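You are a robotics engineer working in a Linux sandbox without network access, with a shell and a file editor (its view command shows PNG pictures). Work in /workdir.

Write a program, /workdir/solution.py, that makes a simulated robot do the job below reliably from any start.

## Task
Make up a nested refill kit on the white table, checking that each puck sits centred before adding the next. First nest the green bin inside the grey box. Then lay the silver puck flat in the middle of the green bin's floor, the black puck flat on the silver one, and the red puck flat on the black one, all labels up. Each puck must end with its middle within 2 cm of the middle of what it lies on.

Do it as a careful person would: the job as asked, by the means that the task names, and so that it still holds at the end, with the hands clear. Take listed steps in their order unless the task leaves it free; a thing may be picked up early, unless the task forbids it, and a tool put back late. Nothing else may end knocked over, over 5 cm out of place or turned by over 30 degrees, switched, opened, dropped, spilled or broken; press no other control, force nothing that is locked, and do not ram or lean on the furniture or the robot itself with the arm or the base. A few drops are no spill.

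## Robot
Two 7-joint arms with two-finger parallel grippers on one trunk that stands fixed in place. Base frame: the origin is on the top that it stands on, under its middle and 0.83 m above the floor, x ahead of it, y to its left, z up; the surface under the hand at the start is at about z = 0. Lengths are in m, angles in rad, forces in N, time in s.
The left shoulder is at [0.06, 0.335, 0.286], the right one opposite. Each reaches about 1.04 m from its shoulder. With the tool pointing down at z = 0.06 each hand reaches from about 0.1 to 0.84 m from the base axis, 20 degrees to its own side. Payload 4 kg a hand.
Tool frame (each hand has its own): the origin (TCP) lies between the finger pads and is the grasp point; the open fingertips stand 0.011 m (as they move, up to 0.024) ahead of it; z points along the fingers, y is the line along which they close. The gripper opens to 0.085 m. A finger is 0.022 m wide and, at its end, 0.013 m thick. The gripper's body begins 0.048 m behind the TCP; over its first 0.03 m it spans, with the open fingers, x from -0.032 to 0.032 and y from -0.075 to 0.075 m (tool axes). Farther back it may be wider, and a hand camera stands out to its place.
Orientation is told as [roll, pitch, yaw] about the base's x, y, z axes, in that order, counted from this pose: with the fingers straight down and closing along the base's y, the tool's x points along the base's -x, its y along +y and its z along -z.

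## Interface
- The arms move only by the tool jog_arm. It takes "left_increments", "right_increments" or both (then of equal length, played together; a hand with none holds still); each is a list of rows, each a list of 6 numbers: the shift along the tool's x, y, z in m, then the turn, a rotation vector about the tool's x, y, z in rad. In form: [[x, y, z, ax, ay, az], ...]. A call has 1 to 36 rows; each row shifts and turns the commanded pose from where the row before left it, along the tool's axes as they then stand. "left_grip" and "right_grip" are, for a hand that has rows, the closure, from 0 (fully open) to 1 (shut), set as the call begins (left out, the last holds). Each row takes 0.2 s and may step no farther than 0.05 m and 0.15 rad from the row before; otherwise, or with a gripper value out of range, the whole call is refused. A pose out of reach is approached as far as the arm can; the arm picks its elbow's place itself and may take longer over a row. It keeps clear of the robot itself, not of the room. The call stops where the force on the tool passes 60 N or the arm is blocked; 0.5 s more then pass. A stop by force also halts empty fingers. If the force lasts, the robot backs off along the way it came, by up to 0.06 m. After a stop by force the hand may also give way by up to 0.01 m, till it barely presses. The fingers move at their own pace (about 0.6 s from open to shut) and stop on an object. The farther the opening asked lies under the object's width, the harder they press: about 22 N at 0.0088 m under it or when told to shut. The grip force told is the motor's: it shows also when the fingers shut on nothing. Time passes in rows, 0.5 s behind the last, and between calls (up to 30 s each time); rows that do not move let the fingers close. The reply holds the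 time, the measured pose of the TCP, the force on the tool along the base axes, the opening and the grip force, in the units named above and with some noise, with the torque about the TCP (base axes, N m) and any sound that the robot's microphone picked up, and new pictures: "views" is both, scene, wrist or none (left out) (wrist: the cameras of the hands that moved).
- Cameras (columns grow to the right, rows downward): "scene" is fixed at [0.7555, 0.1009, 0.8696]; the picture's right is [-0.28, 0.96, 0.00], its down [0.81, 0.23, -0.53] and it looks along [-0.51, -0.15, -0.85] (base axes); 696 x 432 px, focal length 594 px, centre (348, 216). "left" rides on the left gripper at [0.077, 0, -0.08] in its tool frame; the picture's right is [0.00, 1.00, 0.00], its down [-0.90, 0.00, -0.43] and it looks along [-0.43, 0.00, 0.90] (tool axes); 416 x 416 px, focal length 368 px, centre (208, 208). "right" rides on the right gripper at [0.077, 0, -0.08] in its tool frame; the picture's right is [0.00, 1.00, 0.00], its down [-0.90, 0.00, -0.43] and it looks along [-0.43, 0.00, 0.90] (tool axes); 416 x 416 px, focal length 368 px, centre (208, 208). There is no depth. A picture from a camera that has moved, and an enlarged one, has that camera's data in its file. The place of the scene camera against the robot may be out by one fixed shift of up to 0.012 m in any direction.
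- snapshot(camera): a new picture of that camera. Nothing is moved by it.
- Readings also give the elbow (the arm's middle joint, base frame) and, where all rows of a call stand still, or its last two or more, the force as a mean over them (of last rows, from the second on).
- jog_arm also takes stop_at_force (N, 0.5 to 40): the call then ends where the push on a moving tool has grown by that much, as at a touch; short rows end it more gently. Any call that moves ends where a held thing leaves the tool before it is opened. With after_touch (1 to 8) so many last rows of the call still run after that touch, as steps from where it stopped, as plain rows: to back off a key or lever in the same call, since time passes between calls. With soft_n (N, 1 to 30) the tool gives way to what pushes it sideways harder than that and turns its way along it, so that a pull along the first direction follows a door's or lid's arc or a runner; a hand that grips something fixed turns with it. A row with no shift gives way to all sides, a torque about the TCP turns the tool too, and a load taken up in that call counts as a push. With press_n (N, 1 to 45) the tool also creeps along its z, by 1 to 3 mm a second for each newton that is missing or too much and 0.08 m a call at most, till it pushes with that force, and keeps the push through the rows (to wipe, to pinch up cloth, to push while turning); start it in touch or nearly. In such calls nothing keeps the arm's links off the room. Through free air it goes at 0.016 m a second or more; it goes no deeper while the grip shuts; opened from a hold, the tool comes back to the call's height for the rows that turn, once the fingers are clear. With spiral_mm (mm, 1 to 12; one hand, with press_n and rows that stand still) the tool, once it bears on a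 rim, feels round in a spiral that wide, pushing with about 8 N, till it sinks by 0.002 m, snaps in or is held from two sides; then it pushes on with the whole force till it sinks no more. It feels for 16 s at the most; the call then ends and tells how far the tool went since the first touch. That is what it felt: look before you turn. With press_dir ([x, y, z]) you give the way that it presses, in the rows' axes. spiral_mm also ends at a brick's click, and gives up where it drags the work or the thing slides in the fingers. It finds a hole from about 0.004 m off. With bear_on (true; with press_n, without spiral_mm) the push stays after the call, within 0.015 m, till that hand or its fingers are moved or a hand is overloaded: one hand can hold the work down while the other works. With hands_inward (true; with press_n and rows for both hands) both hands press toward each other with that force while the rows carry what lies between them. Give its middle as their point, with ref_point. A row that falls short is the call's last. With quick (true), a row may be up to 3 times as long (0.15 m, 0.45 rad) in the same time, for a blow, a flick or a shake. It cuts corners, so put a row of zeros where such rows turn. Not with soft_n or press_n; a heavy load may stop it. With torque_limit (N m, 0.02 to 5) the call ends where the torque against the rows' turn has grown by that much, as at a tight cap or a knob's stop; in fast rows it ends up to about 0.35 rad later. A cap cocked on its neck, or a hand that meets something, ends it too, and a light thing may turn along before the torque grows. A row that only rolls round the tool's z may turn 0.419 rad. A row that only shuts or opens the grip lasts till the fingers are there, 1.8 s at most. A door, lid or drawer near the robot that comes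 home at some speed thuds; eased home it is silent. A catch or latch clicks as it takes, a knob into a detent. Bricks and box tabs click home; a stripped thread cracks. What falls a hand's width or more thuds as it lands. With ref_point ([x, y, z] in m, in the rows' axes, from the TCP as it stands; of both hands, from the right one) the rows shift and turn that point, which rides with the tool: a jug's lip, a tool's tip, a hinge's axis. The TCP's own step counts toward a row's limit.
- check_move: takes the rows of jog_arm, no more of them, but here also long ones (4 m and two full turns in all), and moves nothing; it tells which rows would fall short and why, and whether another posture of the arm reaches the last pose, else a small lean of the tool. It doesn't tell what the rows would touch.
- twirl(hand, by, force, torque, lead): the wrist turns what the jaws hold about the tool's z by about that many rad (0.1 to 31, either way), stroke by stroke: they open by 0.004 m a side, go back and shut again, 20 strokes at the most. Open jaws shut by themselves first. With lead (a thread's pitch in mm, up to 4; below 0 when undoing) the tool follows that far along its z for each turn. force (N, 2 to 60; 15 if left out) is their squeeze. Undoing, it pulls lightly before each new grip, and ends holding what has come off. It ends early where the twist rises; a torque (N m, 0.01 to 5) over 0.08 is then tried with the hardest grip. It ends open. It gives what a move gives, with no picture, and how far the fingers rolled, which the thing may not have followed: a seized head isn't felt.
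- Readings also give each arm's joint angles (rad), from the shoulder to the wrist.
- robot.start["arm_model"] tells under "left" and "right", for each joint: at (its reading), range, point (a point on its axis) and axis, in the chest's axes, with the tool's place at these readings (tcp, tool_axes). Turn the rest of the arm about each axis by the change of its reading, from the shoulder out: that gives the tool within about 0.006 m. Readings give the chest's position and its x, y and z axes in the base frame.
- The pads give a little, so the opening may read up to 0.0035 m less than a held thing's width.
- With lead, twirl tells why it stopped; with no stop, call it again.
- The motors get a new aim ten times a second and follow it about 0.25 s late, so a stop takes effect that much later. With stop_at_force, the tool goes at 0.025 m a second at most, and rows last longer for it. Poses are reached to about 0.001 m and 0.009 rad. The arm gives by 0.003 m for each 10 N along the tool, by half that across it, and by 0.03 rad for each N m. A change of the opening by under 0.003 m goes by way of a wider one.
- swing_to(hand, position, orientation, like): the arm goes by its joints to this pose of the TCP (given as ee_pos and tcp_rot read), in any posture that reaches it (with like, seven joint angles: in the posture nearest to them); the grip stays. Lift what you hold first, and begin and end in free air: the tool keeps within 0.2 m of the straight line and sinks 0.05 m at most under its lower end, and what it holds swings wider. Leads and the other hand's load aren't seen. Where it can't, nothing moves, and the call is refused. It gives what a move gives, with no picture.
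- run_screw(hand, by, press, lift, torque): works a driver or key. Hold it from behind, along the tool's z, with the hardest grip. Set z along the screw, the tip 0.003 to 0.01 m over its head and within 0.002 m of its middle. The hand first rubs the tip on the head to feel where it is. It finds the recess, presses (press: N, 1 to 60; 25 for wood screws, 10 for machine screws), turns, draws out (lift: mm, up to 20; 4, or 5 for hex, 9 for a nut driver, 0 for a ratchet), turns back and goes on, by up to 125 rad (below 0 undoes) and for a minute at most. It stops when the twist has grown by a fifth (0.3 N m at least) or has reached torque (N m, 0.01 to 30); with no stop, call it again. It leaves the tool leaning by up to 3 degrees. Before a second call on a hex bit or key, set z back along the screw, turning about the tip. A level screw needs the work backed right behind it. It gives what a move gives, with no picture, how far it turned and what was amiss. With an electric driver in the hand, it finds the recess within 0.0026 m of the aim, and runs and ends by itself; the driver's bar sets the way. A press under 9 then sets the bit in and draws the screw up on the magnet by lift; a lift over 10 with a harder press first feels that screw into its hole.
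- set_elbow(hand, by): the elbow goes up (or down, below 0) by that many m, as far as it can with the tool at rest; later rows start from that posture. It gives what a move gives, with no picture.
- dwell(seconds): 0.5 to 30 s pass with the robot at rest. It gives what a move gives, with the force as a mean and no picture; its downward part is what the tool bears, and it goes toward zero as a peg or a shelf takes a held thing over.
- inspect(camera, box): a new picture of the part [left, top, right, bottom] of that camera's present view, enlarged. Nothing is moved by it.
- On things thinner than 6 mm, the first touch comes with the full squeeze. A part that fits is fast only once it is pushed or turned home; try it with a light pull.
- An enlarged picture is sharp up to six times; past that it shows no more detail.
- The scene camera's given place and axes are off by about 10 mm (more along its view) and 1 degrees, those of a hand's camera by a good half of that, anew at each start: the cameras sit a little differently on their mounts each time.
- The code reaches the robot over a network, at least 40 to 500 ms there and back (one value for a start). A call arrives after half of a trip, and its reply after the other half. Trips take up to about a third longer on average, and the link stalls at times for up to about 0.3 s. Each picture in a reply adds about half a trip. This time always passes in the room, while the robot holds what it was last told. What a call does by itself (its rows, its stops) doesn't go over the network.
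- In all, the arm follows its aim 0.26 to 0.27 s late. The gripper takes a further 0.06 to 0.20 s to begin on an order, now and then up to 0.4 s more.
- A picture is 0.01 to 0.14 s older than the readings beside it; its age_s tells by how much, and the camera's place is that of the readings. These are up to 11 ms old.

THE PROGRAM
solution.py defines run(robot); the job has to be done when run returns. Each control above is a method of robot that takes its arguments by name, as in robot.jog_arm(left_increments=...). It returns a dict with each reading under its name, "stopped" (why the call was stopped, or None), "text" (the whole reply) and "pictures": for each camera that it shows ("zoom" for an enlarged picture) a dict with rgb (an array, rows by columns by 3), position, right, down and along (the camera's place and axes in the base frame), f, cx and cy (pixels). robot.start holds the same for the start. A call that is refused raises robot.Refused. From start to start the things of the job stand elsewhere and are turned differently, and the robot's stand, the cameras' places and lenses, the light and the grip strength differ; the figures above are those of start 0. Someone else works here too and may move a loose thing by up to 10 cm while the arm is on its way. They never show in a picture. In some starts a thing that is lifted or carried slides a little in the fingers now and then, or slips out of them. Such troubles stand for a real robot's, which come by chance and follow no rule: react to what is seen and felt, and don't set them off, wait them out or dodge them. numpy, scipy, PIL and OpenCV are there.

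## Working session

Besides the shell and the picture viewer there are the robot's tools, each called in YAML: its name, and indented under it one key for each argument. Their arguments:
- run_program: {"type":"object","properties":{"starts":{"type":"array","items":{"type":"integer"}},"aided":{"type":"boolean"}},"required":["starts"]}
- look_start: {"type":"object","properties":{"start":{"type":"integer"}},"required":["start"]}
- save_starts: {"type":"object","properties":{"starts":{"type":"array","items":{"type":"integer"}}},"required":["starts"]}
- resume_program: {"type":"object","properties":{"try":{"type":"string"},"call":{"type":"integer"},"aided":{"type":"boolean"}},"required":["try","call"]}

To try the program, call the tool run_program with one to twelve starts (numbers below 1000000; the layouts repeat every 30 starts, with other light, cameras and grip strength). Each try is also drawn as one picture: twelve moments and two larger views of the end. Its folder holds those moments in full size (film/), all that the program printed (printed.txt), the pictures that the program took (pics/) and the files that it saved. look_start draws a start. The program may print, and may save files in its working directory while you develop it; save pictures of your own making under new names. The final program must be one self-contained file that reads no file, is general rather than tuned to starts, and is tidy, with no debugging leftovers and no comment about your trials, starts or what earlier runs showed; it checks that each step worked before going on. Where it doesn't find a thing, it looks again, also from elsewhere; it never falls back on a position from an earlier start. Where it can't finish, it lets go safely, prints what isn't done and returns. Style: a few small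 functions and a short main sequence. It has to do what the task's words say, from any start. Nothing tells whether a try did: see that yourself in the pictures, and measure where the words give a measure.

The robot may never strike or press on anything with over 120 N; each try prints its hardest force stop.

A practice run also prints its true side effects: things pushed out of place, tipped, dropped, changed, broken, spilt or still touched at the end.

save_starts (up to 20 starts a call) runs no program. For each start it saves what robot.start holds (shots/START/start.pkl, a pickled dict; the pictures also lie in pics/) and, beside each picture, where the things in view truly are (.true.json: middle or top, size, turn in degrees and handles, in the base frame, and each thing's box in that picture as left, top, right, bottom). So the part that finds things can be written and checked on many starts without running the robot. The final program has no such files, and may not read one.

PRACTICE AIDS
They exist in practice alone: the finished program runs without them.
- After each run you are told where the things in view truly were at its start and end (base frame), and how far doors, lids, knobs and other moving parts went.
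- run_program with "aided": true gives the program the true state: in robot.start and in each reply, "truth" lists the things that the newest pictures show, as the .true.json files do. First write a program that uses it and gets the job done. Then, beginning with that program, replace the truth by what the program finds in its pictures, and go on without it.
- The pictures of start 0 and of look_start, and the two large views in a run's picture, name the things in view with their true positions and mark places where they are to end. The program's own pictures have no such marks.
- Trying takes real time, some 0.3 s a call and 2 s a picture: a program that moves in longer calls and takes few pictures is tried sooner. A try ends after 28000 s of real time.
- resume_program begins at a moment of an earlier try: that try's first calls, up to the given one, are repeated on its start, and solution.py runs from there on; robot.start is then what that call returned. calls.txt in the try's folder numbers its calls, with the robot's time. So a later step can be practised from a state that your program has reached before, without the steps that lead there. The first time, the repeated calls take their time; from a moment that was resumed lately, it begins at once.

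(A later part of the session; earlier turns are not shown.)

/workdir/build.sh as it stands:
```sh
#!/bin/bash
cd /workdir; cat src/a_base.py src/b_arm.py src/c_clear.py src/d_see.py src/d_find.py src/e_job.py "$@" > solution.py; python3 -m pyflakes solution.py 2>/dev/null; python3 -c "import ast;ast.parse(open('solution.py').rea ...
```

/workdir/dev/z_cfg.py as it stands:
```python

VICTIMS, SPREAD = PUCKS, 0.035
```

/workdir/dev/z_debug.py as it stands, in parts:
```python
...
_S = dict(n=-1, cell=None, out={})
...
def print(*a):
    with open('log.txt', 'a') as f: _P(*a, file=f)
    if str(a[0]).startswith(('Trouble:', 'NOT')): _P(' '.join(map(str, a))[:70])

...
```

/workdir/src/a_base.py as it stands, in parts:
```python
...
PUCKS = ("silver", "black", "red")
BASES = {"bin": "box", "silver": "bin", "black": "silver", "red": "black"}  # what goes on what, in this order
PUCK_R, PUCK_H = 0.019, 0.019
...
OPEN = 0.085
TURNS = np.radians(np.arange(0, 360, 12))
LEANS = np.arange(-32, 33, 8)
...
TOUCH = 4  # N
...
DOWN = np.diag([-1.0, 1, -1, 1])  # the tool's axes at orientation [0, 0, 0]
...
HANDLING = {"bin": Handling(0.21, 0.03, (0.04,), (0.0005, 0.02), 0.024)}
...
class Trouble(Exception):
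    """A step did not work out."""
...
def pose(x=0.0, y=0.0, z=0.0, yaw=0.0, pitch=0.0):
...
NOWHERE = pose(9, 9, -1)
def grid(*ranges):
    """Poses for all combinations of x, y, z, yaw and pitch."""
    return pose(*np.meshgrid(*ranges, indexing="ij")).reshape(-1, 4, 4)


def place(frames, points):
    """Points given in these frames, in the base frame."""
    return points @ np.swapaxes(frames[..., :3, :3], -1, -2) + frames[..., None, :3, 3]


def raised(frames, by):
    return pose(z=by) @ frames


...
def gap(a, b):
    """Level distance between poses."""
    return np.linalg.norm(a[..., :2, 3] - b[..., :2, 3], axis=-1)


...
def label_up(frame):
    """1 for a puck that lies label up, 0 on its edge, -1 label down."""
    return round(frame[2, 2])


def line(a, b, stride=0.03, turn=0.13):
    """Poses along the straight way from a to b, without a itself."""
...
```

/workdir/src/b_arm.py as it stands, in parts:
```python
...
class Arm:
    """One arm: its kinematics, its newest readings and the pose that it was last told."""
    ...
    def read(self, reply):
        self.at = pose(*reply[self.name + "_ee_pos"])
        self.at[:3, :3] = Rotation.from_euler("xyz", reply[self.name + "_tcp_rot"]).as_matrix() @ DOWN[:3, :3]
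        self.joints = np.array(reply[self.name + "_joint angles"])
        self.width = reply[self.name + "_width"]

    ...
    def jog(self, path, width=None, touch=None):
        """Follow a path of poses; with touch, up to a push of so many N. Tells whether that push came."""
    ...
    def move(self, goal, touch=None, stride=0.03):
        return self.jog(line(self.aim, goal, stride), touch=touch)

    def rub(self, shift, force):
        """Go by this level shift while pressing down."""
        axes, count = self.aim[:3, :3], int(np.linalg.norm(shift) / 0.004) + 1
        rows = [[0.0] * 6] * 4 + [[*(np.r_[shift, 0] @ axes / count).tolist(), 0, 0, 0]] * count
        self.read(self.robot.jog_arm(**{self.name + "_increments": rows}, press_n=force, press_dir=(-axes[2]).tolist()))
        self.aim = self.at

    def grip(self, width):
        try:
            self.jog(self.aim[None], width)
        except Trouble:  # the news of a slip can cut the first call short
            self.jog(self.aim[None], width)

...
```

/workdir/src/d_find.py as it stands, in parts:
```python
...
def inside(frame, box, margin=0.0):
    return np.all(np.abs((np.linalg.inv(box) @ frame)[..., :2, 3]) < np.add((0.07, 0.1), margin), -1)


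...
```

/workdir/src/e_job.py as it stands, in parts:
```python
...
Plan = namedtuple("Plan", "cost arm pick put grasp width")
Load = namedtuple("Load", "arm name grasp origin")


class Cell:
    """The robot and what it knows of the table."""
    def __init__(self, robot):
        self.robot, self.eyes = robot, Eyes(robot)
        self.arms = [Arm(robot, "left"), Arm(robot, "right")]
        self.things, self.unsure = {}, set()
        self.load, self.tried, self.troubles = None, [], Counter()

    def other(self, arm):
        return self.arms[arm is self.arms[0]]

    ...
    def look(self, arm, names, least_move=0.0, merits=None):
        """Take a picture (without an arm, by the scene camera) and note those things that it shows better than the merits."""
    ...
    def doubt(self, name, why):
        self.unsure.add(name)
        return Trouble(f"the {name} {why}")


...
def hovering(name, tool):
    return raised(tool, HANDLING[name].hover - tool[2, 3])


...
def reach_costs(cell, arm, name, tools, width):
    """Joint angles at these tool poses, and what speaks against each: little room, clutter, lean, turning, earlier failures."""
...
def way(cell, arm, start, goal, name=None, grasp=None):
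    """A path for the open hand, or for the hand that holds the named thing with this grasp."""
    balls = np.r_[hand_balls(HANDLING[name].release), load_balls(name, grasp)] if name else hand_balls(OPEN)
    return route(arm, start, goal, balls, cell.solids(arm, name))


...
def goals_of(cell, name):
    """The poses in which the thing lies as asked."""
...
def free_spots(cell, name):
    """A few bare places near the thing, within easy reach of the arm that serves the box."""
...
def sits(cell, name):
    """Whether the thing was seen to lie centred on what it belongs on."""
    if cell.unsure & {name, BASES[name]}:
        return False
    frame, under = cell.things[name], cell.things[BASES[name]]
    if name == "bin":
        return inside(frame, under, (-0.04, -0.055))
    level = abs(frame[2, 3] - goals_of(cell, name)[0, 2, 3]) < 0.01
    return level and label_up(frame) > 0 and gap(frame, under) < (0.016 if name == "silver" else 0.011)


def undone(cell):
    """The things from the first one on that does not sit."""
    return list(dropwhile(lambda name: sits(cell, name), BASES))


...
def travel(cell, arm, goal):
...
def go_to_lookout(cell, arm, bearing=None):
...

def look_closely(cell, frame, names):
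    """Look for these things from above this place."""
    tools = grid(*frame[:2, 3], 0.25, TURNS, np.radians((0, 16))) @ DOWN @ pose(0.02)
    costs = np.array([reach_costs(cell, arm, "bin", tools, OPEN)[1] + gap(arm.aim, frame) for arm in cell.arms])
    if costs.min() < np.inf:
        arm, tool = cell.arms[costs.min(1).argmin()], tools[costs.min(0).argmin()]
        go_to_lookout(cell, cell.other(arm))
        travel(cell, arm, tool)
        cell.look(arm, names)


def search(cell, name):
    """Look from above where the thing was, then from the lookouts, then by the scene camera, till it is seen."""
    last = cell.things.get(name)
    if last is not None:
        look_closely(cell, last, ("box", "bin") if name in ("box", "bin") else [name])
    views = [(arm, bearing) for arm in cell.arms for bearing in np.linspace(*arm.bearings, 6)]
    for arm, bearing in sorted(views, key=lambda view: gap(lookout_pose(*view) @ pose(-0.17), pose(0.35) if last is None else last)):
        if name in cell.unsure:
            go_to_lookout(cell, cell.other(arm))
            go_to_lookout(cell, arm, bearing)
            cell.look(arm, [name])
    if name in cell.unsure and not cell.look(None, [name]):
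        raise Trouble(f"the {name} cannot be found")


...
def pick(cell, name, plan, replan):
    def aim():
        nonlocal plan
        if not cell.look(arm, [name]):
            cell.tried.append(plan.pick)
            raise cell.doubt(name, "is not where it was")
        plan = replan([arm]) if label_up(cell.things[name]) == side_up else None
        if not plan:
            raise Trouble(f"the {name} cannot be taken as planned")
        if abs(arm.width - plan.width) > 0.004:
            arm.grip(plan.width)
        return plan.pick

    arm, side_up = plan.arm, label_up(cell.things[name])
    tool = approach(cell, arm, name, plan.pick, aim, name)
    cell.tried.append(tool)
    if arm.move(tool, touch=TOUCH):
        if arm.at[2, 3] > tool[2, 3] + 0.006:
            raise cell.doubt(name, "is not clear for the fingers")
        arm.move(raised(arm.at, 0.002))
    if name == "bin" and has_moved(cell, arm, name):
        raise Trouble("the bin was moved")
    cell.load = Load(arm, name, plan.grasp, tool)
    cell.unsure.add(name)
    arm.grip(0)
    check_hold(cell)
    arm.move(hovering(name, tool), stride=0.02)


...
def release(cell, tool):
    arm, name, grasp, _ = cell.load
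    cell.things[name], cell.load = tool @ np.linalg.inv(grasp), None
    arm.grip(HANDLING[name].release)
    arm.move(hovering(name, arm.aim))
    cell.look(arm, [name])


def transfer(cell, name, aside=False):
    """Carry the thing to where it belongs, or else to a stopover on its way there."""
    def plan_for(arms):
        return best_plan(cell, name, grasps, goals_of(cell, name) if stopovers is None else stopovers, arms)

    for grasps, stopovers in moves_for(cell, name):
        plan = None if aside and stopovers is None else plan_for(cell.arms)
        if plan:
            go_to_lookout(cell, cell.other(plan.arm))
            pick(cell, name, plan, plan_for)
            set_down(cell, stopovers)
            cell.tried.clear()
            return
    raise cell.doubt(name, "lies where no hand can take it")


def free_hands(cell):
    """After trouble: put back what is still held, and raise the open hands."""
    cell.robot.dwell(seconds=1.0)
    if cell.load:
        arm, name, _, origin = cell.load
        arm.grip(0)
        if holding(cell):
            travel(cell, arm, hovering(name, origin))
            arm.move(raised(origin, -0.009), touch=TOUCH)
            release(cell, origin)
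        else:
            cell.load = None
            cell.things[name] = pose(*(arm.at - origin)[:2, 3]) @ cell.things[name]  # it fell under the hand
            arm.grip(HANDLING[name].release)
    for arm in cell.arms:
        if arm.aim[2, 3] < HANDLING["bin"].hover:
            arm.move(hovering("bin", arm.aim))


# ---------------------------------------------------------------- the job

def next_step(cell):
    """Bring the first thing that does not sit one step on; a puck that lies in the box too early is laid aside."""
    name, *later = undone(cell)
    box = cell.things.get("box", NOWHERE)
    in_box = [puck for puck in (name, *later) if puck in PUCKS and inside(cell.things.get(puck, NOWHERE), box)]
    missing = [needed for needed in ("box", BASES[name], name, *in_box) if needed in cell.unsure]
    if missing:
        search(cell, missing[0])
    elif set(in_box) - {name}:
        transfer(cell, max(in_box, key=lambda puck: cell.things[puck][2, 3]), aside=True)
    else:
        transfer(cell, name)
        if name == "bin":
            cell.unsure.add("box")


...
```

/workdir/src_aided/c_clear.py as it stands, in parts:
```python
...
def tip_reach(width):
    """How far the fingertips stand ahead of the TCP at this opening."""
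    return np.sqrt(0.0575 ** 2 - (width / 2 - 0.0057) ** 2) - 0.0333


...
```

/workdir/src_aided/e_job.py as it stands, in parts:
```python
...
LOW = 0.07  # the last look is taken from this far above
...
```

```bash
cd /workdir && cat dev/mock.py dev/t35.py; ls; ls dev; nproc
```

```text
"""Kinematic stand-in for the robot, for checking the planner offline."""
import sys,pickle,json,time,types,io,contextlib,traceback
SRC=''.join(open('/workdir/src/'+f).read() for f in ('a_base.py','b_arm.py','c_clear.py','d_see.py','d_find.py','e_job.py'))
exec(compile(SRC,'sol','exec'))
class Eyes(Eyes):
    def view(s,arm,load):
        m=s.robot; P=table_points(MAP_STEP).copy(); P[...,2]=0.01; m.t+=0.4
        sol=MAST[:1]+[e for _,e in m.extra]+[q for k,g in m.obj.items() for q in solids_of(k,g)]
        s.clutter=1.0*(np.min([distance(q,P) for q in sol],0)<0.005)
        return m
def find(m,things,name,lost=False):
    if name not in m.obj: return Sighting(None,0)
    f=m.obj[name].copy()
    if name in PUCKS and not label_up(f): f=pose(*f[:3,3],np.arctan2(f[1,2],f[0,2]),np.pi/2)
    return Sighting(f,2)
_pick=pick
def pick(cell,name,plan,replan):
    print('plan',name,plan.arm.name,'cost','%.1f'%plan.cost,'w',plan.width,'pitch','%.0f'%np.degrees(np.arcsin(plan.pick[2,0]))); _pick(cell,name,plan,replan)
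class Mock:
    class Refused(Exception): pass
    def __init__(s,n,seed=None):
        s.start=pickle.load(open(f'/workdir/shots/{n}/start.pkl','rb')); s.t=0; s.obj={}; s.held=None; s.minroom=(9,''); s.rng=np.random.default_rng([n,seed or 0])
        t=json.load(open(f'/workdir/shots/{n}/pics/000_scene.true.json'))['things']
        for c in('left','right'):
            for x in json.load(open(f'/workdir/shots/{n}/pics/000_{c}.true.json'))['things']:
                if x['name']!='puck' and not any(y['name']==x['name'] for y in t): t.append(x)
        for nm,p in zip(PUCKS,[x for x in t if x['name']=='puck']): s.obj[nm]=pose(*p['centre'][:2],PUCK_H/2)
        s.extra=[]
        for x in t:
            p=x.get('centre',x.get('top')); a=np.radians(x.get('yaw',0))
            if x['name']=='parts bin': s.obj['bin']=pose(*p[:2],0,a)
            elif x['name'] in('parts box','spare box'): s.obj['box']=pose(*p[:2],0,a)
            elif x['name']=='ring binder': s.obj['binder']=pose(*p[:2],0,a+np.pi/2)
            elif x['name']!='puck' and len(x.get('size',[]))==3: s.extra.append((x['name'],Solid(pose(*p,a),np.array(x['size'])/2,0)))
        if seed is not None:
            nm=s.rng.choice(['bin','box',*PUCKS]); rad={'bin':.08,'box':.12}
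            for _ in range(200):
                a=s.rng.uniform(0,6.3); d=s.rng.uniform(.04,.1); f=pose(d*np.cos(a),d*np.sin(a))@s.obj[nm]@pose(yaw=s.rng.uniform(-.3,.3))
                pts=place(f,np.array([[x,y,0.] for x in np.linspace(-1,1,5) for y in np.linspace(-1,1,5)])*{'bin':(.065,.052,0),'box':(.07,.1,0)}.get(nm,(.016,.016,0))); pts[:,2]=0.012
                sol=MAST[:1]+[rod((.06,y,0),(.06,y,.2),.05) for y in(-.33,.33)]+[e for _,e in s.extra]+[q for k,g in s.obj.items() if k!=nm for q in solids_of(k,g)]
                if min(distance(q,pts).min() for q in sol)>0.02 and pts[:,0].min()>-0.03 and (nm=='box' or gap(f,s.obj['box'])>0.09) and (nm=='bin' or gap(f,s.obj['bin'])>0.07): s.obj[nm]=f; s.moved=nm; break
        if len(sys.argv)>3 and sys.argv[3] in('down','edge'):
            k=PUCKS[(n+(seed or 0))%3]; s.obj[k]=pose(*s.obj[k][:2,3],*((PUCK_H/2,0,np.pi) if sys.argv[3]=='down' else (PUCK_R,s.rng.uniform(0,6.3),np.pi/2)))
        s.arm={h:Arm(s,h) for h in('left','right')}
        s.start['truth']=s.truth()
    def truth(s):
        o=[]
        for k in('bin','box',*PUCKS,'binder'):
            if k not in s.obj: continue
            f=s.obj[k]; o.append(dict(name={'bin':'parts bin','box':'parts box','binder':'ring binder'}.get(k,'puck'),centre=list(f[:3,3]),yaw=np.degrees(heading(f))-90*(k=='binder'),tilt=0,foot_top_z=[f[2,3]-PUCK_H/2*(k in PUCKS),0]))
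        return o
    def reply(s,stopped=None):
        r=dict(stopped=stopped,t=s.t,truth=s.truth())
        for h,a in s.arm.items():
            T=a.forward(a.joints[None])[0][0]
            r[h+'_ee_pos']=T[:3,3]; r[h+'_tcp_rot']=Rotation.from_matrix((T@DOWN)[:3,:3]).as_euler('xyz'); r[h+'_joint angles']=a.joints.copy(); r[h+'_width']=a.width
        return r
    def check(s,a,what):
        T,P,_=a.forward(a.joints[None]); b=hand_balls(max(a.width,0.003))
        if s.held and s.held[0] is a: s.obj[s.held[1]]=T[0]@s.held[2]
        pts=place(T[0],b[:,:3]); rad=b[:,3]
        sh=np.linspace(0,1,6)[:,None]; lk=np.r_[P[0,3]+sh*(P[0,5]-P[0,3]),P[0,3]+sh*(P[0,1]-P[0,3])]
        pts=np.r_[pts,lk]; rad=np.r_[rad,np.full(12,0.045)]
        for k,q in [('mast',m) for m in MAST]+s.extra+[('binder',q) for q in (solids_of('binder',s.obj['binder']) if 'binder' in s.obj else [])]:
            r=(distance(q,pts)-rad).min()
            if r<s.minroom[0]: s.minroom=(round(float(r),3),f'{k} {a.name} {what} t={s.t:.0f}')
    def servo(s,a,goal,null=0):
        for i in range(8):
            T,P,A=a.forward(a.joints[None]); T,P,A=T[0],P[0],A[0]
            e=np.r_[goal[:3,3]-T[:3,3],Rotation.from_matrix(goal[:3,:3]@T[:3,:3].T).as_rotvec()]
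            if np.abs(e).max()<2e-4: break
            J=np.c_[np.cross(A,T[:3,3]-P),A].T
            for _ in range(2):
                dq=J.T@np.linalg.solve(J@J.T+1e-5*np.eye(6),e); q=a.joints+dq
                bad=(q<a.limits[:,0])|(q>a.limits[:,1])
                if not bad.any(): break
                J[:,bad]=0
            a.joints=np.clip(a.joints+dq/max(1,np.abs(dq).max()/.2),*a.limits.T)
    def support(s,k):
        f=s.obj[k]; z=0
        if gap(f,s.obj['box'])<0.06: z=BOX_FLOOR
        if k in PUCKS:
            if gap(f,s.obj['bin'])<0.04: z=s.obj['bin'][2,3]+BIN_FLOOR
            for o in PUCKS:
                if o!=k and gap(f,s.obj[o])<0.02: z=max(z,s.obj[o][2,3]+PUCK_H/2)
            z+=PUCK_H/2 if label_up(f) else PUCK_R
        return z
    def jog_arm(s,stop_at_force=None,**kw):
        h='left' if 'left_increments' in kw else 'right'; a=s.arm[h]; s.t+=0.9
        if h+'_grip' in kw:
            w=OPEN*(1-kw[h+'_grip']); s.t+=0.6
            if w<0.001:
                if not s.held:
                    k=min((k for k in BASES),key=lambda k:np.linalg.norm(s.obj[k][:3,3]+(0,0,0.06*(k=='bin'))-a.aim[:3,3]-0.015*a.aim[:3,2])-0.055*(k=='bin'))
                    s.held=(a,k,np.linalg.inv(a.aim)@s.obj[k])
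                a.width=0.011 if s.held[1]=='bin' else 0.038
            else:
                a.width=w
                if s.held and s.held[0] is a: k=s.held[1]; s.held=None; s.obj[k][2,3]=s.support(k)
        for r in kw[h+'_increments']:
            r=np.array(r); assert np.linalg.norm(r[:3])<=0.05 and np.linalg.norm(r[3:])<=0.15
            D=pose(*r[:3]); D[:3,:3]=Rotation.from_rotvec(r[3:]).as_matrix(); a.aim=a.aim@D
            s.t+=max(0.2,np.linalg.norm(r[:3])/0.025 if stop_at_force else 0)
            hit=0
            if s.held and s.held[0] is a:
                s.obj[s.held[1]]=a.aim@s.held[2]; hit=s.support(s.held[1])-s.obj[s.held[1]][2,3]
                if hit>0.002: a.aim=raised(a.aim,hit)
            s.servo(a,a.aim); s.check(a,'jog')
            if hit>0.002: return s.reply('as much as was asked')
        return s.reply()
    def swing_to(s,hand,position,orientation,like):
        a=s.arm[hand]; q0=a.joints; g=pose(*position); g[:3,:3]=Rotation.from_euler('xyz',orientation).as_matrix()@DOWN[:3,:3]
        s.t+=1+2.6*np.abs(like-q0).max()
        for u in np.linspace(0,1,20): a.joints=q0+u*(np.array(like)-q0); s.check(a,'swing')
        a.aim=g; return s.reply()
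    def set_elbow(s,hand,by):
        a=s.arm[hand]; a.joints=a.inverse(a.aim[None])[0][0]; s.t+=2; return s.reply()
    def snapshot(s,camera): s.t+=0.4; return s.reply()
    def dwell(s,seconds): s.t+=seconds; return s.reply()
def one(arg):
    n,seed=arg; t=time.time(); m=Mock(n,seed); buf=io.StringIO()
    with contextlib.redirect_stdout(buf):
        try: run(m)
        except Exception: print('CRASH',traceback.format_exc()[-700:])
    L=buf.getvalue().splitlines()
    brief=' '.join(f"{l.split()[1]}:{l.split()[2][0]}/{l.split()[4]}/p{l.split()[8]}" for l in L if l.startswith('plan'))
    bad=[l for l in L if l.startswith('Trouble')]
    ok=L and L[-1].startswith('The red sits')
    return f"{n:2d} {seed} {getattr(m,'moved','')} {'ok' if ok else 'FAIL'} T={m.t:.0f} cpu={time.time()-t:.0f} {m.minroom} {brief} {sorted(set(bad)) or ''}"+('\n'+'\n'.join(L) if 'v' in sys.argv or any('CRASH' in l for l in L) else '')
if __name__=='__main__':
    from multiprocessing import Pool
    jobs=[(n,sd) for sd in eval(sys.argv[2]) for n in eval(sys.argv[1])]
    with Pool(2) as p:
        for r in p.imap(one,jobs): print(r,flush=True)
import sys; sys.argv=['x']
exec(open('/workdir/dev/mock.py').read().split("if __name__")[0])
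import glob
np.set_printoptions(precision=3,suppress=True,linewidth=200)
def faces(z,leans): return (pose(pitch=-np.pi/2)@pose(z=z,yaw=[[np.pi/2],[-np.pi/2]])@pose(pitch=np.radians(leans))@pose(z=tip_reach(PUCK_H)-0.011)@DOWN).reshape(-1,4,4)
for s in (125,126,129,130,132,139,143,128,133,136):
    v=pickle.load(open(sorted(glob.glob(f'/workdir/runs/015_start{s}/v*.pkl'))[-1],'rb'))
    m=Mock(s%30); cell=Cell(m); cell.things=dict(v['known']); cell.eyes.clutter[:]=0; B=np.linalg.inv(cell.things['bin']); out=[]
    if s==130: cell.things['black'][:3,3]=0.414,-0.012,0.026
    inb=sorted([p for p in PUCKS if p in cell.things and gap(cell.things[p],cell.things['bin'])<0.055],key=lambda p:-cell.things[p][2,3]*abs(label_up(cell.things[p])))
    for p in inb:
        f=cell.things[p]; c=lambda T,w:round(float(min(reach_costs(cell,a,p,T,w)[1].min() for a in cell.arms)),1)
        top=f[2,3]+(PUCK_H/2 if label_up(f) else PUCK_R)
        dr=c(grid(*f[:2,3],top,TURNS,np.radians(LEANS))@pose(z=tip_reach(0))@DOWN,0)
        if label_up(f):
            T=(pose(*f[:3,3])@pose(yaw=TURNS))[:,None]@puck_grasps(*LEANS); out.append(f"{p}{(B@f)[:2,3]} w52 {c(T,.052)} w46 {c(T,.046)} drag {dr}")
            if len(inb)>1: del cell.things[p]
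        else:
            out.append(f"{p}{(B@f)[:2,3]} ax{(B@f)[:2,2].round(1)} faces {c(f@faces(0.011,LEANS),.034)} {c(f@faces(0.016,LEANS),.030)} drag {dr}")
    print(s,' | '.join(out))
build.sh
dev
pics
runs
shots
solution.py
src
src_aided
start0
binfit.py
cal.pkl
cal.py
calpads.py
crops.py
dbg.py
grid.py
kin0.py
lay.py
lib0.py
m.png
mast.py
mock.py
mock_a.txt
mock_b.txt
mock_c.txt
mock_d.txt
mont.py
ortho.py
pads.pkl
pk.pkl
sheet.py
sheet0.png
sheet1.png
sheet2.png
sheet3.png
sheet4.png
show.py
t1.py
t10.py
t11.py
t12.py
t13.py
t14.py
t15.py
t2.py
t20.pkl
t20.py
t21.py
t22.py
t23.py
t24.py
t25.py
t26.pkl
t26.py
t27.py
t28.pkl
t28.py
t29.py
t3.py
t30.py
t31.py
t32.py
t33.py
t34.py
t35.py
t4.py
t5.py
t6.py
t7.py
t8.py
t9.py
t_plan.py
tv.py
vlib.py
z_cfg.py
z_debug.py
z_drop.py
z_flip.py
2
```

```bash
cd /workdir && ls runs | sed 's/_start.*//' | sort | uniq -c | tr '\n' ' '; echo; for d in runs/01[2-5]_*; do t=$(grep -h "^Trouble" $d/log.txt 2>/dev/null | grep -v "dropped\|no hand" | cut -c10-60 | sort | uniq -c | tr '\n' ';' | tr -s ' '); [ -n "$t" ] && echo "$(basename $d) $t"; done
```

```text
      1 003       1 004       1 005       1 006       1 007       3 008      10 009       8 010       4 011      12 012      12 013      12 014      12 015 
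012_start120  1 stopped in row 14 (right hand): the held thing left; 1 stopped in row 7 (right hand): the held thing left ;
012_start121  1 the black is not in the fingers;
012_start124  1 stopped in row 19 (left hand): the held thing left ; 2 stopped in row 7 (left hand): the held thing left t; 1 the red is not in the fingers;
012_start127  1 the black is not clear for the fingers;
012_start131  1 stopped in row 7 (left hand): the held thing left t;
013_start134  1 stopped in row 1 (left hand): the held thing left t; 1 the silver cannot be taken as planned;
013_start135  1 stopped in row 10 (right hand): the held thing left;
013_start137  1 the silver is not in the fingers;
013_start140  1 stopped in row 12 (left hand): the held thing left ; 1 stopped in row 13 (right hand): the held thing left; 1 stopped in row 7 (left hand): the held thing left t;
013_start142  1 the bin is not in the fingers;
014_start144  1 stopped in row 7 (left hand): the held thing left t;
014_start145  1 the silver is not in the fingers;
014_start146  1 the silver is not in the fingers;
014_start148  1 stopped in row 14 (right hand): the held thing left;
014_start149  1 stopped in row 10 (right hand): the held thing left; 1 stopped in row 12 (right hand): the held thing left;
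014_start151  1 the bin is not in the fingers;
014_start152  1 stopped in row 7 (left hand): the held thing left t; 1 the bin is not clear for the fingers;
015_start122  1 the black is not in the fingers;
015_start123  1 stopped in row 15 (left hand): the held thing left ; 2 the bin is not where it was;
015_start125  1 stopped in row 9 (right hand): the held thing left ;
015_start126  1 the bin cannot be taken as planned; 1 the bin was moved;
015_start130  1 the black is not in the fingers;
```

```bash
cd /workdir && for d in runs/01[2-5]_*; do awk -v D=$(basename $d) '/^plan/{p=$2} /held thing left/{print D, p, $0}' $d/log.txt | cut -c1-60; done; cat runs/015_start123/log.txt | tail -25; grep -n "left the\|held thing" -B3 -A1 runs/015_start123/calls.txt | cut -c1-260 | head -20
```

```text
012_start120 silver Trouble: stopped in row 7 (right hand): 
012_start120 red Trouble: stopped in row 14 (right hand): th
012_start124 red Trouble: stopped in row 19 (left hand): the
012_start124 red Trouble: stopped in row 7 (left hand): the 
012_start124 red Trouble: stopped in row 7 (left hand): the 
012_start131 black Trouble: stopped in row 7 (left hand): th
013_start134 silver Trouble: stopped in row 1 (left hand): t
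013_start135 black Trouble: stopped in row 10 (right hand): 
013_start140 black Trouble: stopped in row 7 (left hand): th
013_start140 black Trouble: stopped in row 12 (left hand): t
013_start140 red Trouble: stopped in row 13 (right hand): th
014_start144 silver Trouble: stopped in row 7 (left hand): t
014_start148 red Trouble: stopped in row 14 (right hand): th
014_start149 silver Trouble: stopped in row 10 (right hand):
014_start149 red Trouble: stopped in row 12 (right hand): th
014_start152 silver Trouble: stopped in row 7 (left hand): t
015_start123 bin Trouble: stopped in row 15 (left hand): the
015_start125 silver Trouble: stopped in row 9 (right hand): 
  v5 z0.34 box m3.2 at [0.266 0.128 0.   ] up1 err [-2.  2.  0.] tilt None
  v5 z0.34 bin m2.3 at [0.38  0.382 0.   ] up1 err [ 0. -0.  0.] tilt 0
plan bin left cost 0.7 w 0.04 pitch -8 to [0.323 0.144 0.076] t=54.8 call 15
  v6 z0.28 bin m4.3 at [0.378 0.382 0.   ] up1 err [-2. -0.  0.] tilt 0
  v7 z0.22 bin m3.8 at [0.379 0.381 0.   ] up1 err [-1. -1.  0.] tilt 0
  v8 z0.15 bin m2.3 at [0.38  0.381 0.   ] up1 err [-0. -1.  0.] tilt 0
Trouble: stopped in row 15 (left hand): the held thing left the tool; the commanded pose is now the measured one
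  v9 z0.34 box m2.8 at [0.265 0.124 0.   ] up1 err [-3. -2.  0.] tilt None
  v9 z0.34 bin m0.0
  v10 z0.52 bin m1.6 at [0.537 0.236 0.   ] up1 err [34. 24.  9.] tilt 78 BAD
plan bin right cost 0.9 w 0.04 pitch -8 to [0.209 0.108 0.076] t=103.2 call 36
  v11 z0.27 bin m0.5 at [0.515 0.197 0.   ] up1 err [ 12. -15.   9.] tilt 78 MISS
Trouble: the bin is not where it was
  v12 z0.33 box m0.7 at [0.265 0.124 0.   ] up1 err [-3. -2.  0.] tilt None MISS
  v12 z0.33 bin m-1.0 at [0.504 0.221 0.   ] up1 err [1. 9. 9.] tilt 78 MISS
  v13 z0.52 bin m-0.0 at [0.503 0.198 0.   ] up1 err [ -0. -14.   9.] tilt 78 MISS
  v14 z0.52 bin m2.4 at [0.539 0.235 0.   ] up1 err [36. 23.  9.] tilt 78 BAD
plan bin left cost 0.9 w 0.04 pitch -8 to [0.209 0.106 0.076] t=133.6 call 49
  v15 z0.28 bin m-0.4 at [0.49  0.213 0.   ] up1 err [-13.   1.   9.] tilt 78 MISS
Trouble: the bin is not where it was
NOT DONE: the bin does not sit on the box.
NOT DONE: the silver does not sit on the bin.
NOT DONE: the black does not sit on the silver.
NOT DONE: the red does not sit on the black.
T 154.3
```

```bash
cd /workdir && cp -r src /tmp/src_before_drag && python3 - <<'E'
import re
p='src/e_job.py'; s=open(p).read()
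def rep(a,b):
    global s
    assert s.count(a)==1,(a,s.count(a)); s=s.replace(a,b)
rep("self.things, self.unsure = {}, set()","self.things, self.unsure, self.laid = {}, set(), set()")
rep('''    """Whether the thing was seen to lie centred on what it belongs on."""
    if cell.unsure & {name, BASES[name]}:
''','''    """Whether the thing was set down and then seen to lie centred on what it belongs on."""
    if name not in cell.laid or cell.unsure & {name, BASES[name]}:
''')
rep('''    level = abs(frame[2, 3] - goals_of(cell, name)[0, 2, 3]) < 0.01
    return level and label_up(frame) > 0 and gap(frame, under) < (0.016 if name == "silver" else 0.011)
''','''    goal = goals_of(cell, name)[0]
    return label_up(frame) > 0 and abs((frame - goal)[2, 3]) < 0.01 and gap(frame, goal) < 0.011 and gap(frame, under) < 0.016
''')
rep('''    cell.unsure.add(name)
    arm.grip(0)
''','''    cell.unsure.add(name)
    cell.laid.discard(name)
    arm.grip(0)
''')
rep('''    arm.grip(HANDLING[name].release)
    arm.move(hovering(name, arm.aim))
    cell.look(arm, [name])
''','''    cell.laid.add(name)
    arm.grip(HANDLING[name].release)
    arm.move(hovering(name, arm.aim))
    cell.look(arm, [name])
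''')
rep('''def look_closely(cell, frame, names):
    """Look for these things from above this place."""
    tools = grid(*frame[:2, 3], 0.25, TURNS, np.radians((0, 16))) @ DOWN @ pose(0.02)
    costs = np.array([reach_costs(cell, arm, "bin", tools, OPEN)[1] + gap(arm.aim, frame) for arm in cell.arms])
    if costs.min() < np.inf:
        arm, tool = cell.arms[costs.min(1).argmin()], tools[costs.min(0).argmin()]
        go_to_lookout(cell, cell.other(arm))
        travel(cell, arm, tool)
        cell.look(arm, names)
''','''def cheapest(cell, tools, costs):
    """The arm and the tool pose of the least of these costs; the other arm gets out of the way."""
    arm = cell.arms[np.min(costs, 1).argmin()]
    go_to_lookout(cell, cell.other(arm))
    return arm, tools[np.min(costs, 0).argmin()]


def look_closely(cell, frame, names, viewpoints):
    """Look for these things from one of these tool poses over this place."""
    tools = pose(*frame[:2, 3]) @ viewpoints
    costs = [reach_costs(cell, arm, "bin", tools, OPEN)[1] + gap(arm.aim, frame) for arm in cell.arms]
    if np.min(costs) < np.inf:
        arm, tool = cheapest(cell, tools, costs)
        travel(cell, arm, tool)
        cell.look(arm, names)
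''')
rep('''    """Look from above where the thing was, then from the lookouts, then by the scene camera, till it is seen."""
    last = cell.things.get(name)
    if last is not None:
        look_closely(cell, last, ("box", "bin") if name in ("box", "bin") else [name])
''','''    """Look where the thing was, then into the bin, then from the lookouts, then by the scene camera, till it is seen."""
    last = cell.things.get(name)
    if last is not None:
        look_closely(cell, last, [name] if name in PUCKS else ("box", "bin"), ASLANT)
    if name in PUCKS and name in cell.unsure and "bin" in cell.things:
        look_closely(cell, cell.things["bin"], [name], STEEP)
''')
rep('''Load = namedtuple("Load", "arm name grasp origin")
''','''Load = namedtuple("Load", "arm name grasp origin")
ASLANT = grid(0, 0, 0.25, TURNS, np.radians((0, 16))) @ DOWN @ pose(0.02)  # tool poses for a close look
STEEP = grid(0, 0, 0.3, TURNS, np.radians((16, 24))) @ DOWN @ pose(-0.077, 0, 0.08)  # the camera straight above
''')
rep('''    """Carry the thing to where it belongs, or else to a stopover on its way there."""''',
    '''    """Carry the thing to where it belongs, or else to a stopover on its way there. Tells whether a hand could."""''')
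rep('''            cell.tried.clear()
            return
    raise cell.doubt(name, "lies where no hand can take it")
''','''            cell.tried.clear()
            cell.unsure |= {"box"} if name == "bin" else set()
            return True
    return False


def drag(cell, name, goal):
    """Press the shut fingertips on a puck and draw it to the goal; one that stands on its edge is toppled that way."""
    frame = cell.things[name]
    shift, top = (goal - frame)[:2, 3], frame[2, 3] + PUCK_H / 2
    if not label_up(frame):
        shift, top = frame[:2, 2] * np.copysign(0.03, frame[:2, 2] @ shift), frame[2, 3] + PUCK_R
    leans = pose(pitch=np.radians(LEANS)) @ pose(-0.009 * np.sign(LEANS), 0, tip_reach(0)) @ DOWN
    tools = (grid(*frame[:2, 3] + np.clip(shift, -0.006, 0.006), top, TURNS, 0)[:, None] @ leans).reshape(-1, 4, 4)
    costs = [reach_costs(cell, arm, name, np.array([tools, pose(*shift) @ tools]), 0)[1].sum(0) for arm in cell.arms]
    if np.min(costs) < np.inf:
        arm, tool = cheapest(cell, tools, costs)
        travel(cell, arm, hovering(name, tool))
        arm.jog(line(arm.aim, raised(tool, LOW)), 0)
        if arm.move(raised(tool, -0.009), touch=TOUCH) and arm.at[2, 3] < tool[2, 3] + 0.008:
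            arm.rub(shift, TOUCH)
            cell.things[name] = pose(*shift) @ frame
        arm.move(hovering(name, arm.aim))
        arm.grip(HANDLING[name].openings[0])


def make_room(cell, name):
    """For a puck that no hand can take: lay aside what lies with it in the box, from the top, or else drag it into the open."""
    frame, box, holder = (cell.things[thing] for thing in (name, "box", "bin"))
    goals = free_spots(cell, name)
    if inside(frame, box):
        in_bin = gap(frame, holder) < 0.055
        others = [puck for puck in in_box(cell, PUCKS) if puck != name] + ["bin"] * (inside(holder, box) and not in_bin)
        if others and transfer(cell, others[0], aside=True):
            return
        goals = goals_of(cell, "silver") if in_bin else [box]
    if len(goals):
        drag(cell, name, goals[0])
    cell.unsure.add("bin")
    raise cell.doubt(name, "lay where no hand could take it")
''')
rep('''def undone(cell):''','''def in_box(cell, names):
    """Those pucks among the names that lie in the box, the highest first."""
    box = cell.things.get("box", NOWHERE)
    pucks = [name for name in names if name in PUCKS and name in cell.things and inside(cell.things[name], box)]
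    return sorted(pucks, key=lambda puck: -cell.things[puck][2, 3])


def undone(cell):''')
rep('''    name, *later = undone(cell)
    box = cell.things.get("box", NOWHERE)
    in_box = [puck for puck in (name, *later) if puck in PUCKS and inside(cell.things.get(puck, NOWHERE), box)]
    missing = [needed for needed in ("box", BASES[name], name, *in_box) if needed in cell.unsure]
    if missing:
        search(cell, missing[0])
    elif set(in_box) - {name}:
        transfer(cell, max(in_box, key=lambda puck: cell.things[puck][2, 3]), aside=True)
    else:
        transfer(cell, name)
        if name == "bin":
            cell.unsure.add("box")
''','''    name, strays = undone(cell)[0], in_box(cell, undone(cell))
    missing = [needed for needed in ("box", BASES[name], name, *strays) if needed in cell.unsure]
    if missing:
        search(cell, missing[0])
        return
    aside = bool(set(strays) - {name})
    name = strays[0] if aside else name
    if not transfer(cell, name, aside):
        if name == "bin":
            raise cell.doubt(name, "stands where no hand can take it")
        make_room(cell, name)
''')
open(p,'w').write(s)
E
cat > dev/z_drop.py <<'E'


# harness: drop one thing over the box
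import os as _os
_rng = np.random.default_rng(); _S['victim'] = VICTIMS[_rng.integers(len(VICTIMS))]
_set_down, _drag = set_down, drag
def set_down(cell, stopovers):
    arm, name, grasp, _ = cell.load
    if name == _S['victim'] and stopovers is None and not _S.get('dropped'):
        _S['dropped'] = True
        tools = goals_of(cell, name) @ grasp; tool = hovering(name, tools[reach_costs(cell, arm, name, tools, 0.045)[1].argmin()])
        off = _rng.uniform(-SPREAD, SPREAD, 2); travel(cell, arm, tool)
        goal = pose(*off) @ tool @ pose(pitch=_rng.uniform(-0.25, 0.25))
        arm.move(goal); arm.jog(line(goal, pose(*_rng.uniform(-0.04, 0.04, 2)) @ goal, 0.012), 0.06)
        raise Trouble(f"dropped {name} {np.round(off, 3)}")
    _set_down(cell, stopovers)
PATIENCE = 4
E
cat >> dev/z_debug.py <<'E'

_drag0, _rub = drag, Arm.rub
def drag(cell, name, goal):
    print(f"drag {name} up{label_up(cell.things[name])} in bin {np.round((np.linalg.inv(cell.things['bin']) @ cell.things[name])[:3, 3], 3)} call {cell.robot.calls}")
    _drag0(cell, name, goal)
def _rub2(s, shift, force):
    a = s.at; _rub(s, shift, force); print('  rub', np.round(shift, 3), 'went', np.round((s.at - a)[:3, 3], 3))
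Arm.rub = _rub2
E
export OMP_NUM_THREADS=1 OPENBLAS_NUM_THREADS=1; python3 dev/mock.py "range(0,30,4)" "[None]" | cut -c1-170; ./build.sh dev/z_debug.py dev/z_cfg.py dev/z_drop.py
```

```text
 0 None  ok T=180 cpu=18 (0.036, 'binder left jog t=104') bin:r/0.7/p0 silver:r/2.5/p0 black:l/3.2/p8 red:r/1.8/p8 
 4 None  ok T=206 cpu=18 (0.01, 'binder left jog t=34') bin:l/1.0/p-8 silver:r/2.6/p0 black:l/3.6/p-16 red:r/1.9/p-16 
 8 None  ok T=177 cpu=13 (0.047, 'binder left jog t=79') bin:r/1.0/p-8 silver:l/3.3/p8 black:l/3.1/p-8 red:l/2.3/p-24 
12 None  ok T=179 cpu=13 (0.008, 'binder left jog t=51') bin:l/2.4/p8 silver:l/2.5/p0 black:l/3.1/p-8 red:r/2.5/p-24 
16 None  ok T=171 cpu=12 (0.007, 'mast right jog t=111') bin:r/1.0/p0 silver:r/2.3/p0 black:r/4.1/p-16 red:r/2.8/p-32 
20 None  ok T=177 cpu=14 (0.033, 'binder right jog t=45') bin:r/1.2/p16 silver:r/2.5/p0 black:l/3.3/p-8 red:r/1.7/p-8 
24 None  ok T=172 cpu=12 (0.094, 'cross screwdriver left jog t=142') bin:l/1.1/p-8 silver:l/3.1/p-16 black:l/4.3/p-24 red:l/2.1/p-16 
28 None  ok T=183 cpu=14 (0.056, 'cross screwdriver right jog t=90') bin:l/1.3/p-16 silver:r/2.7/p8 black:r/3.1/p8 red:r/1.5/p-8 
 1373  8237 66842 solution.py
```

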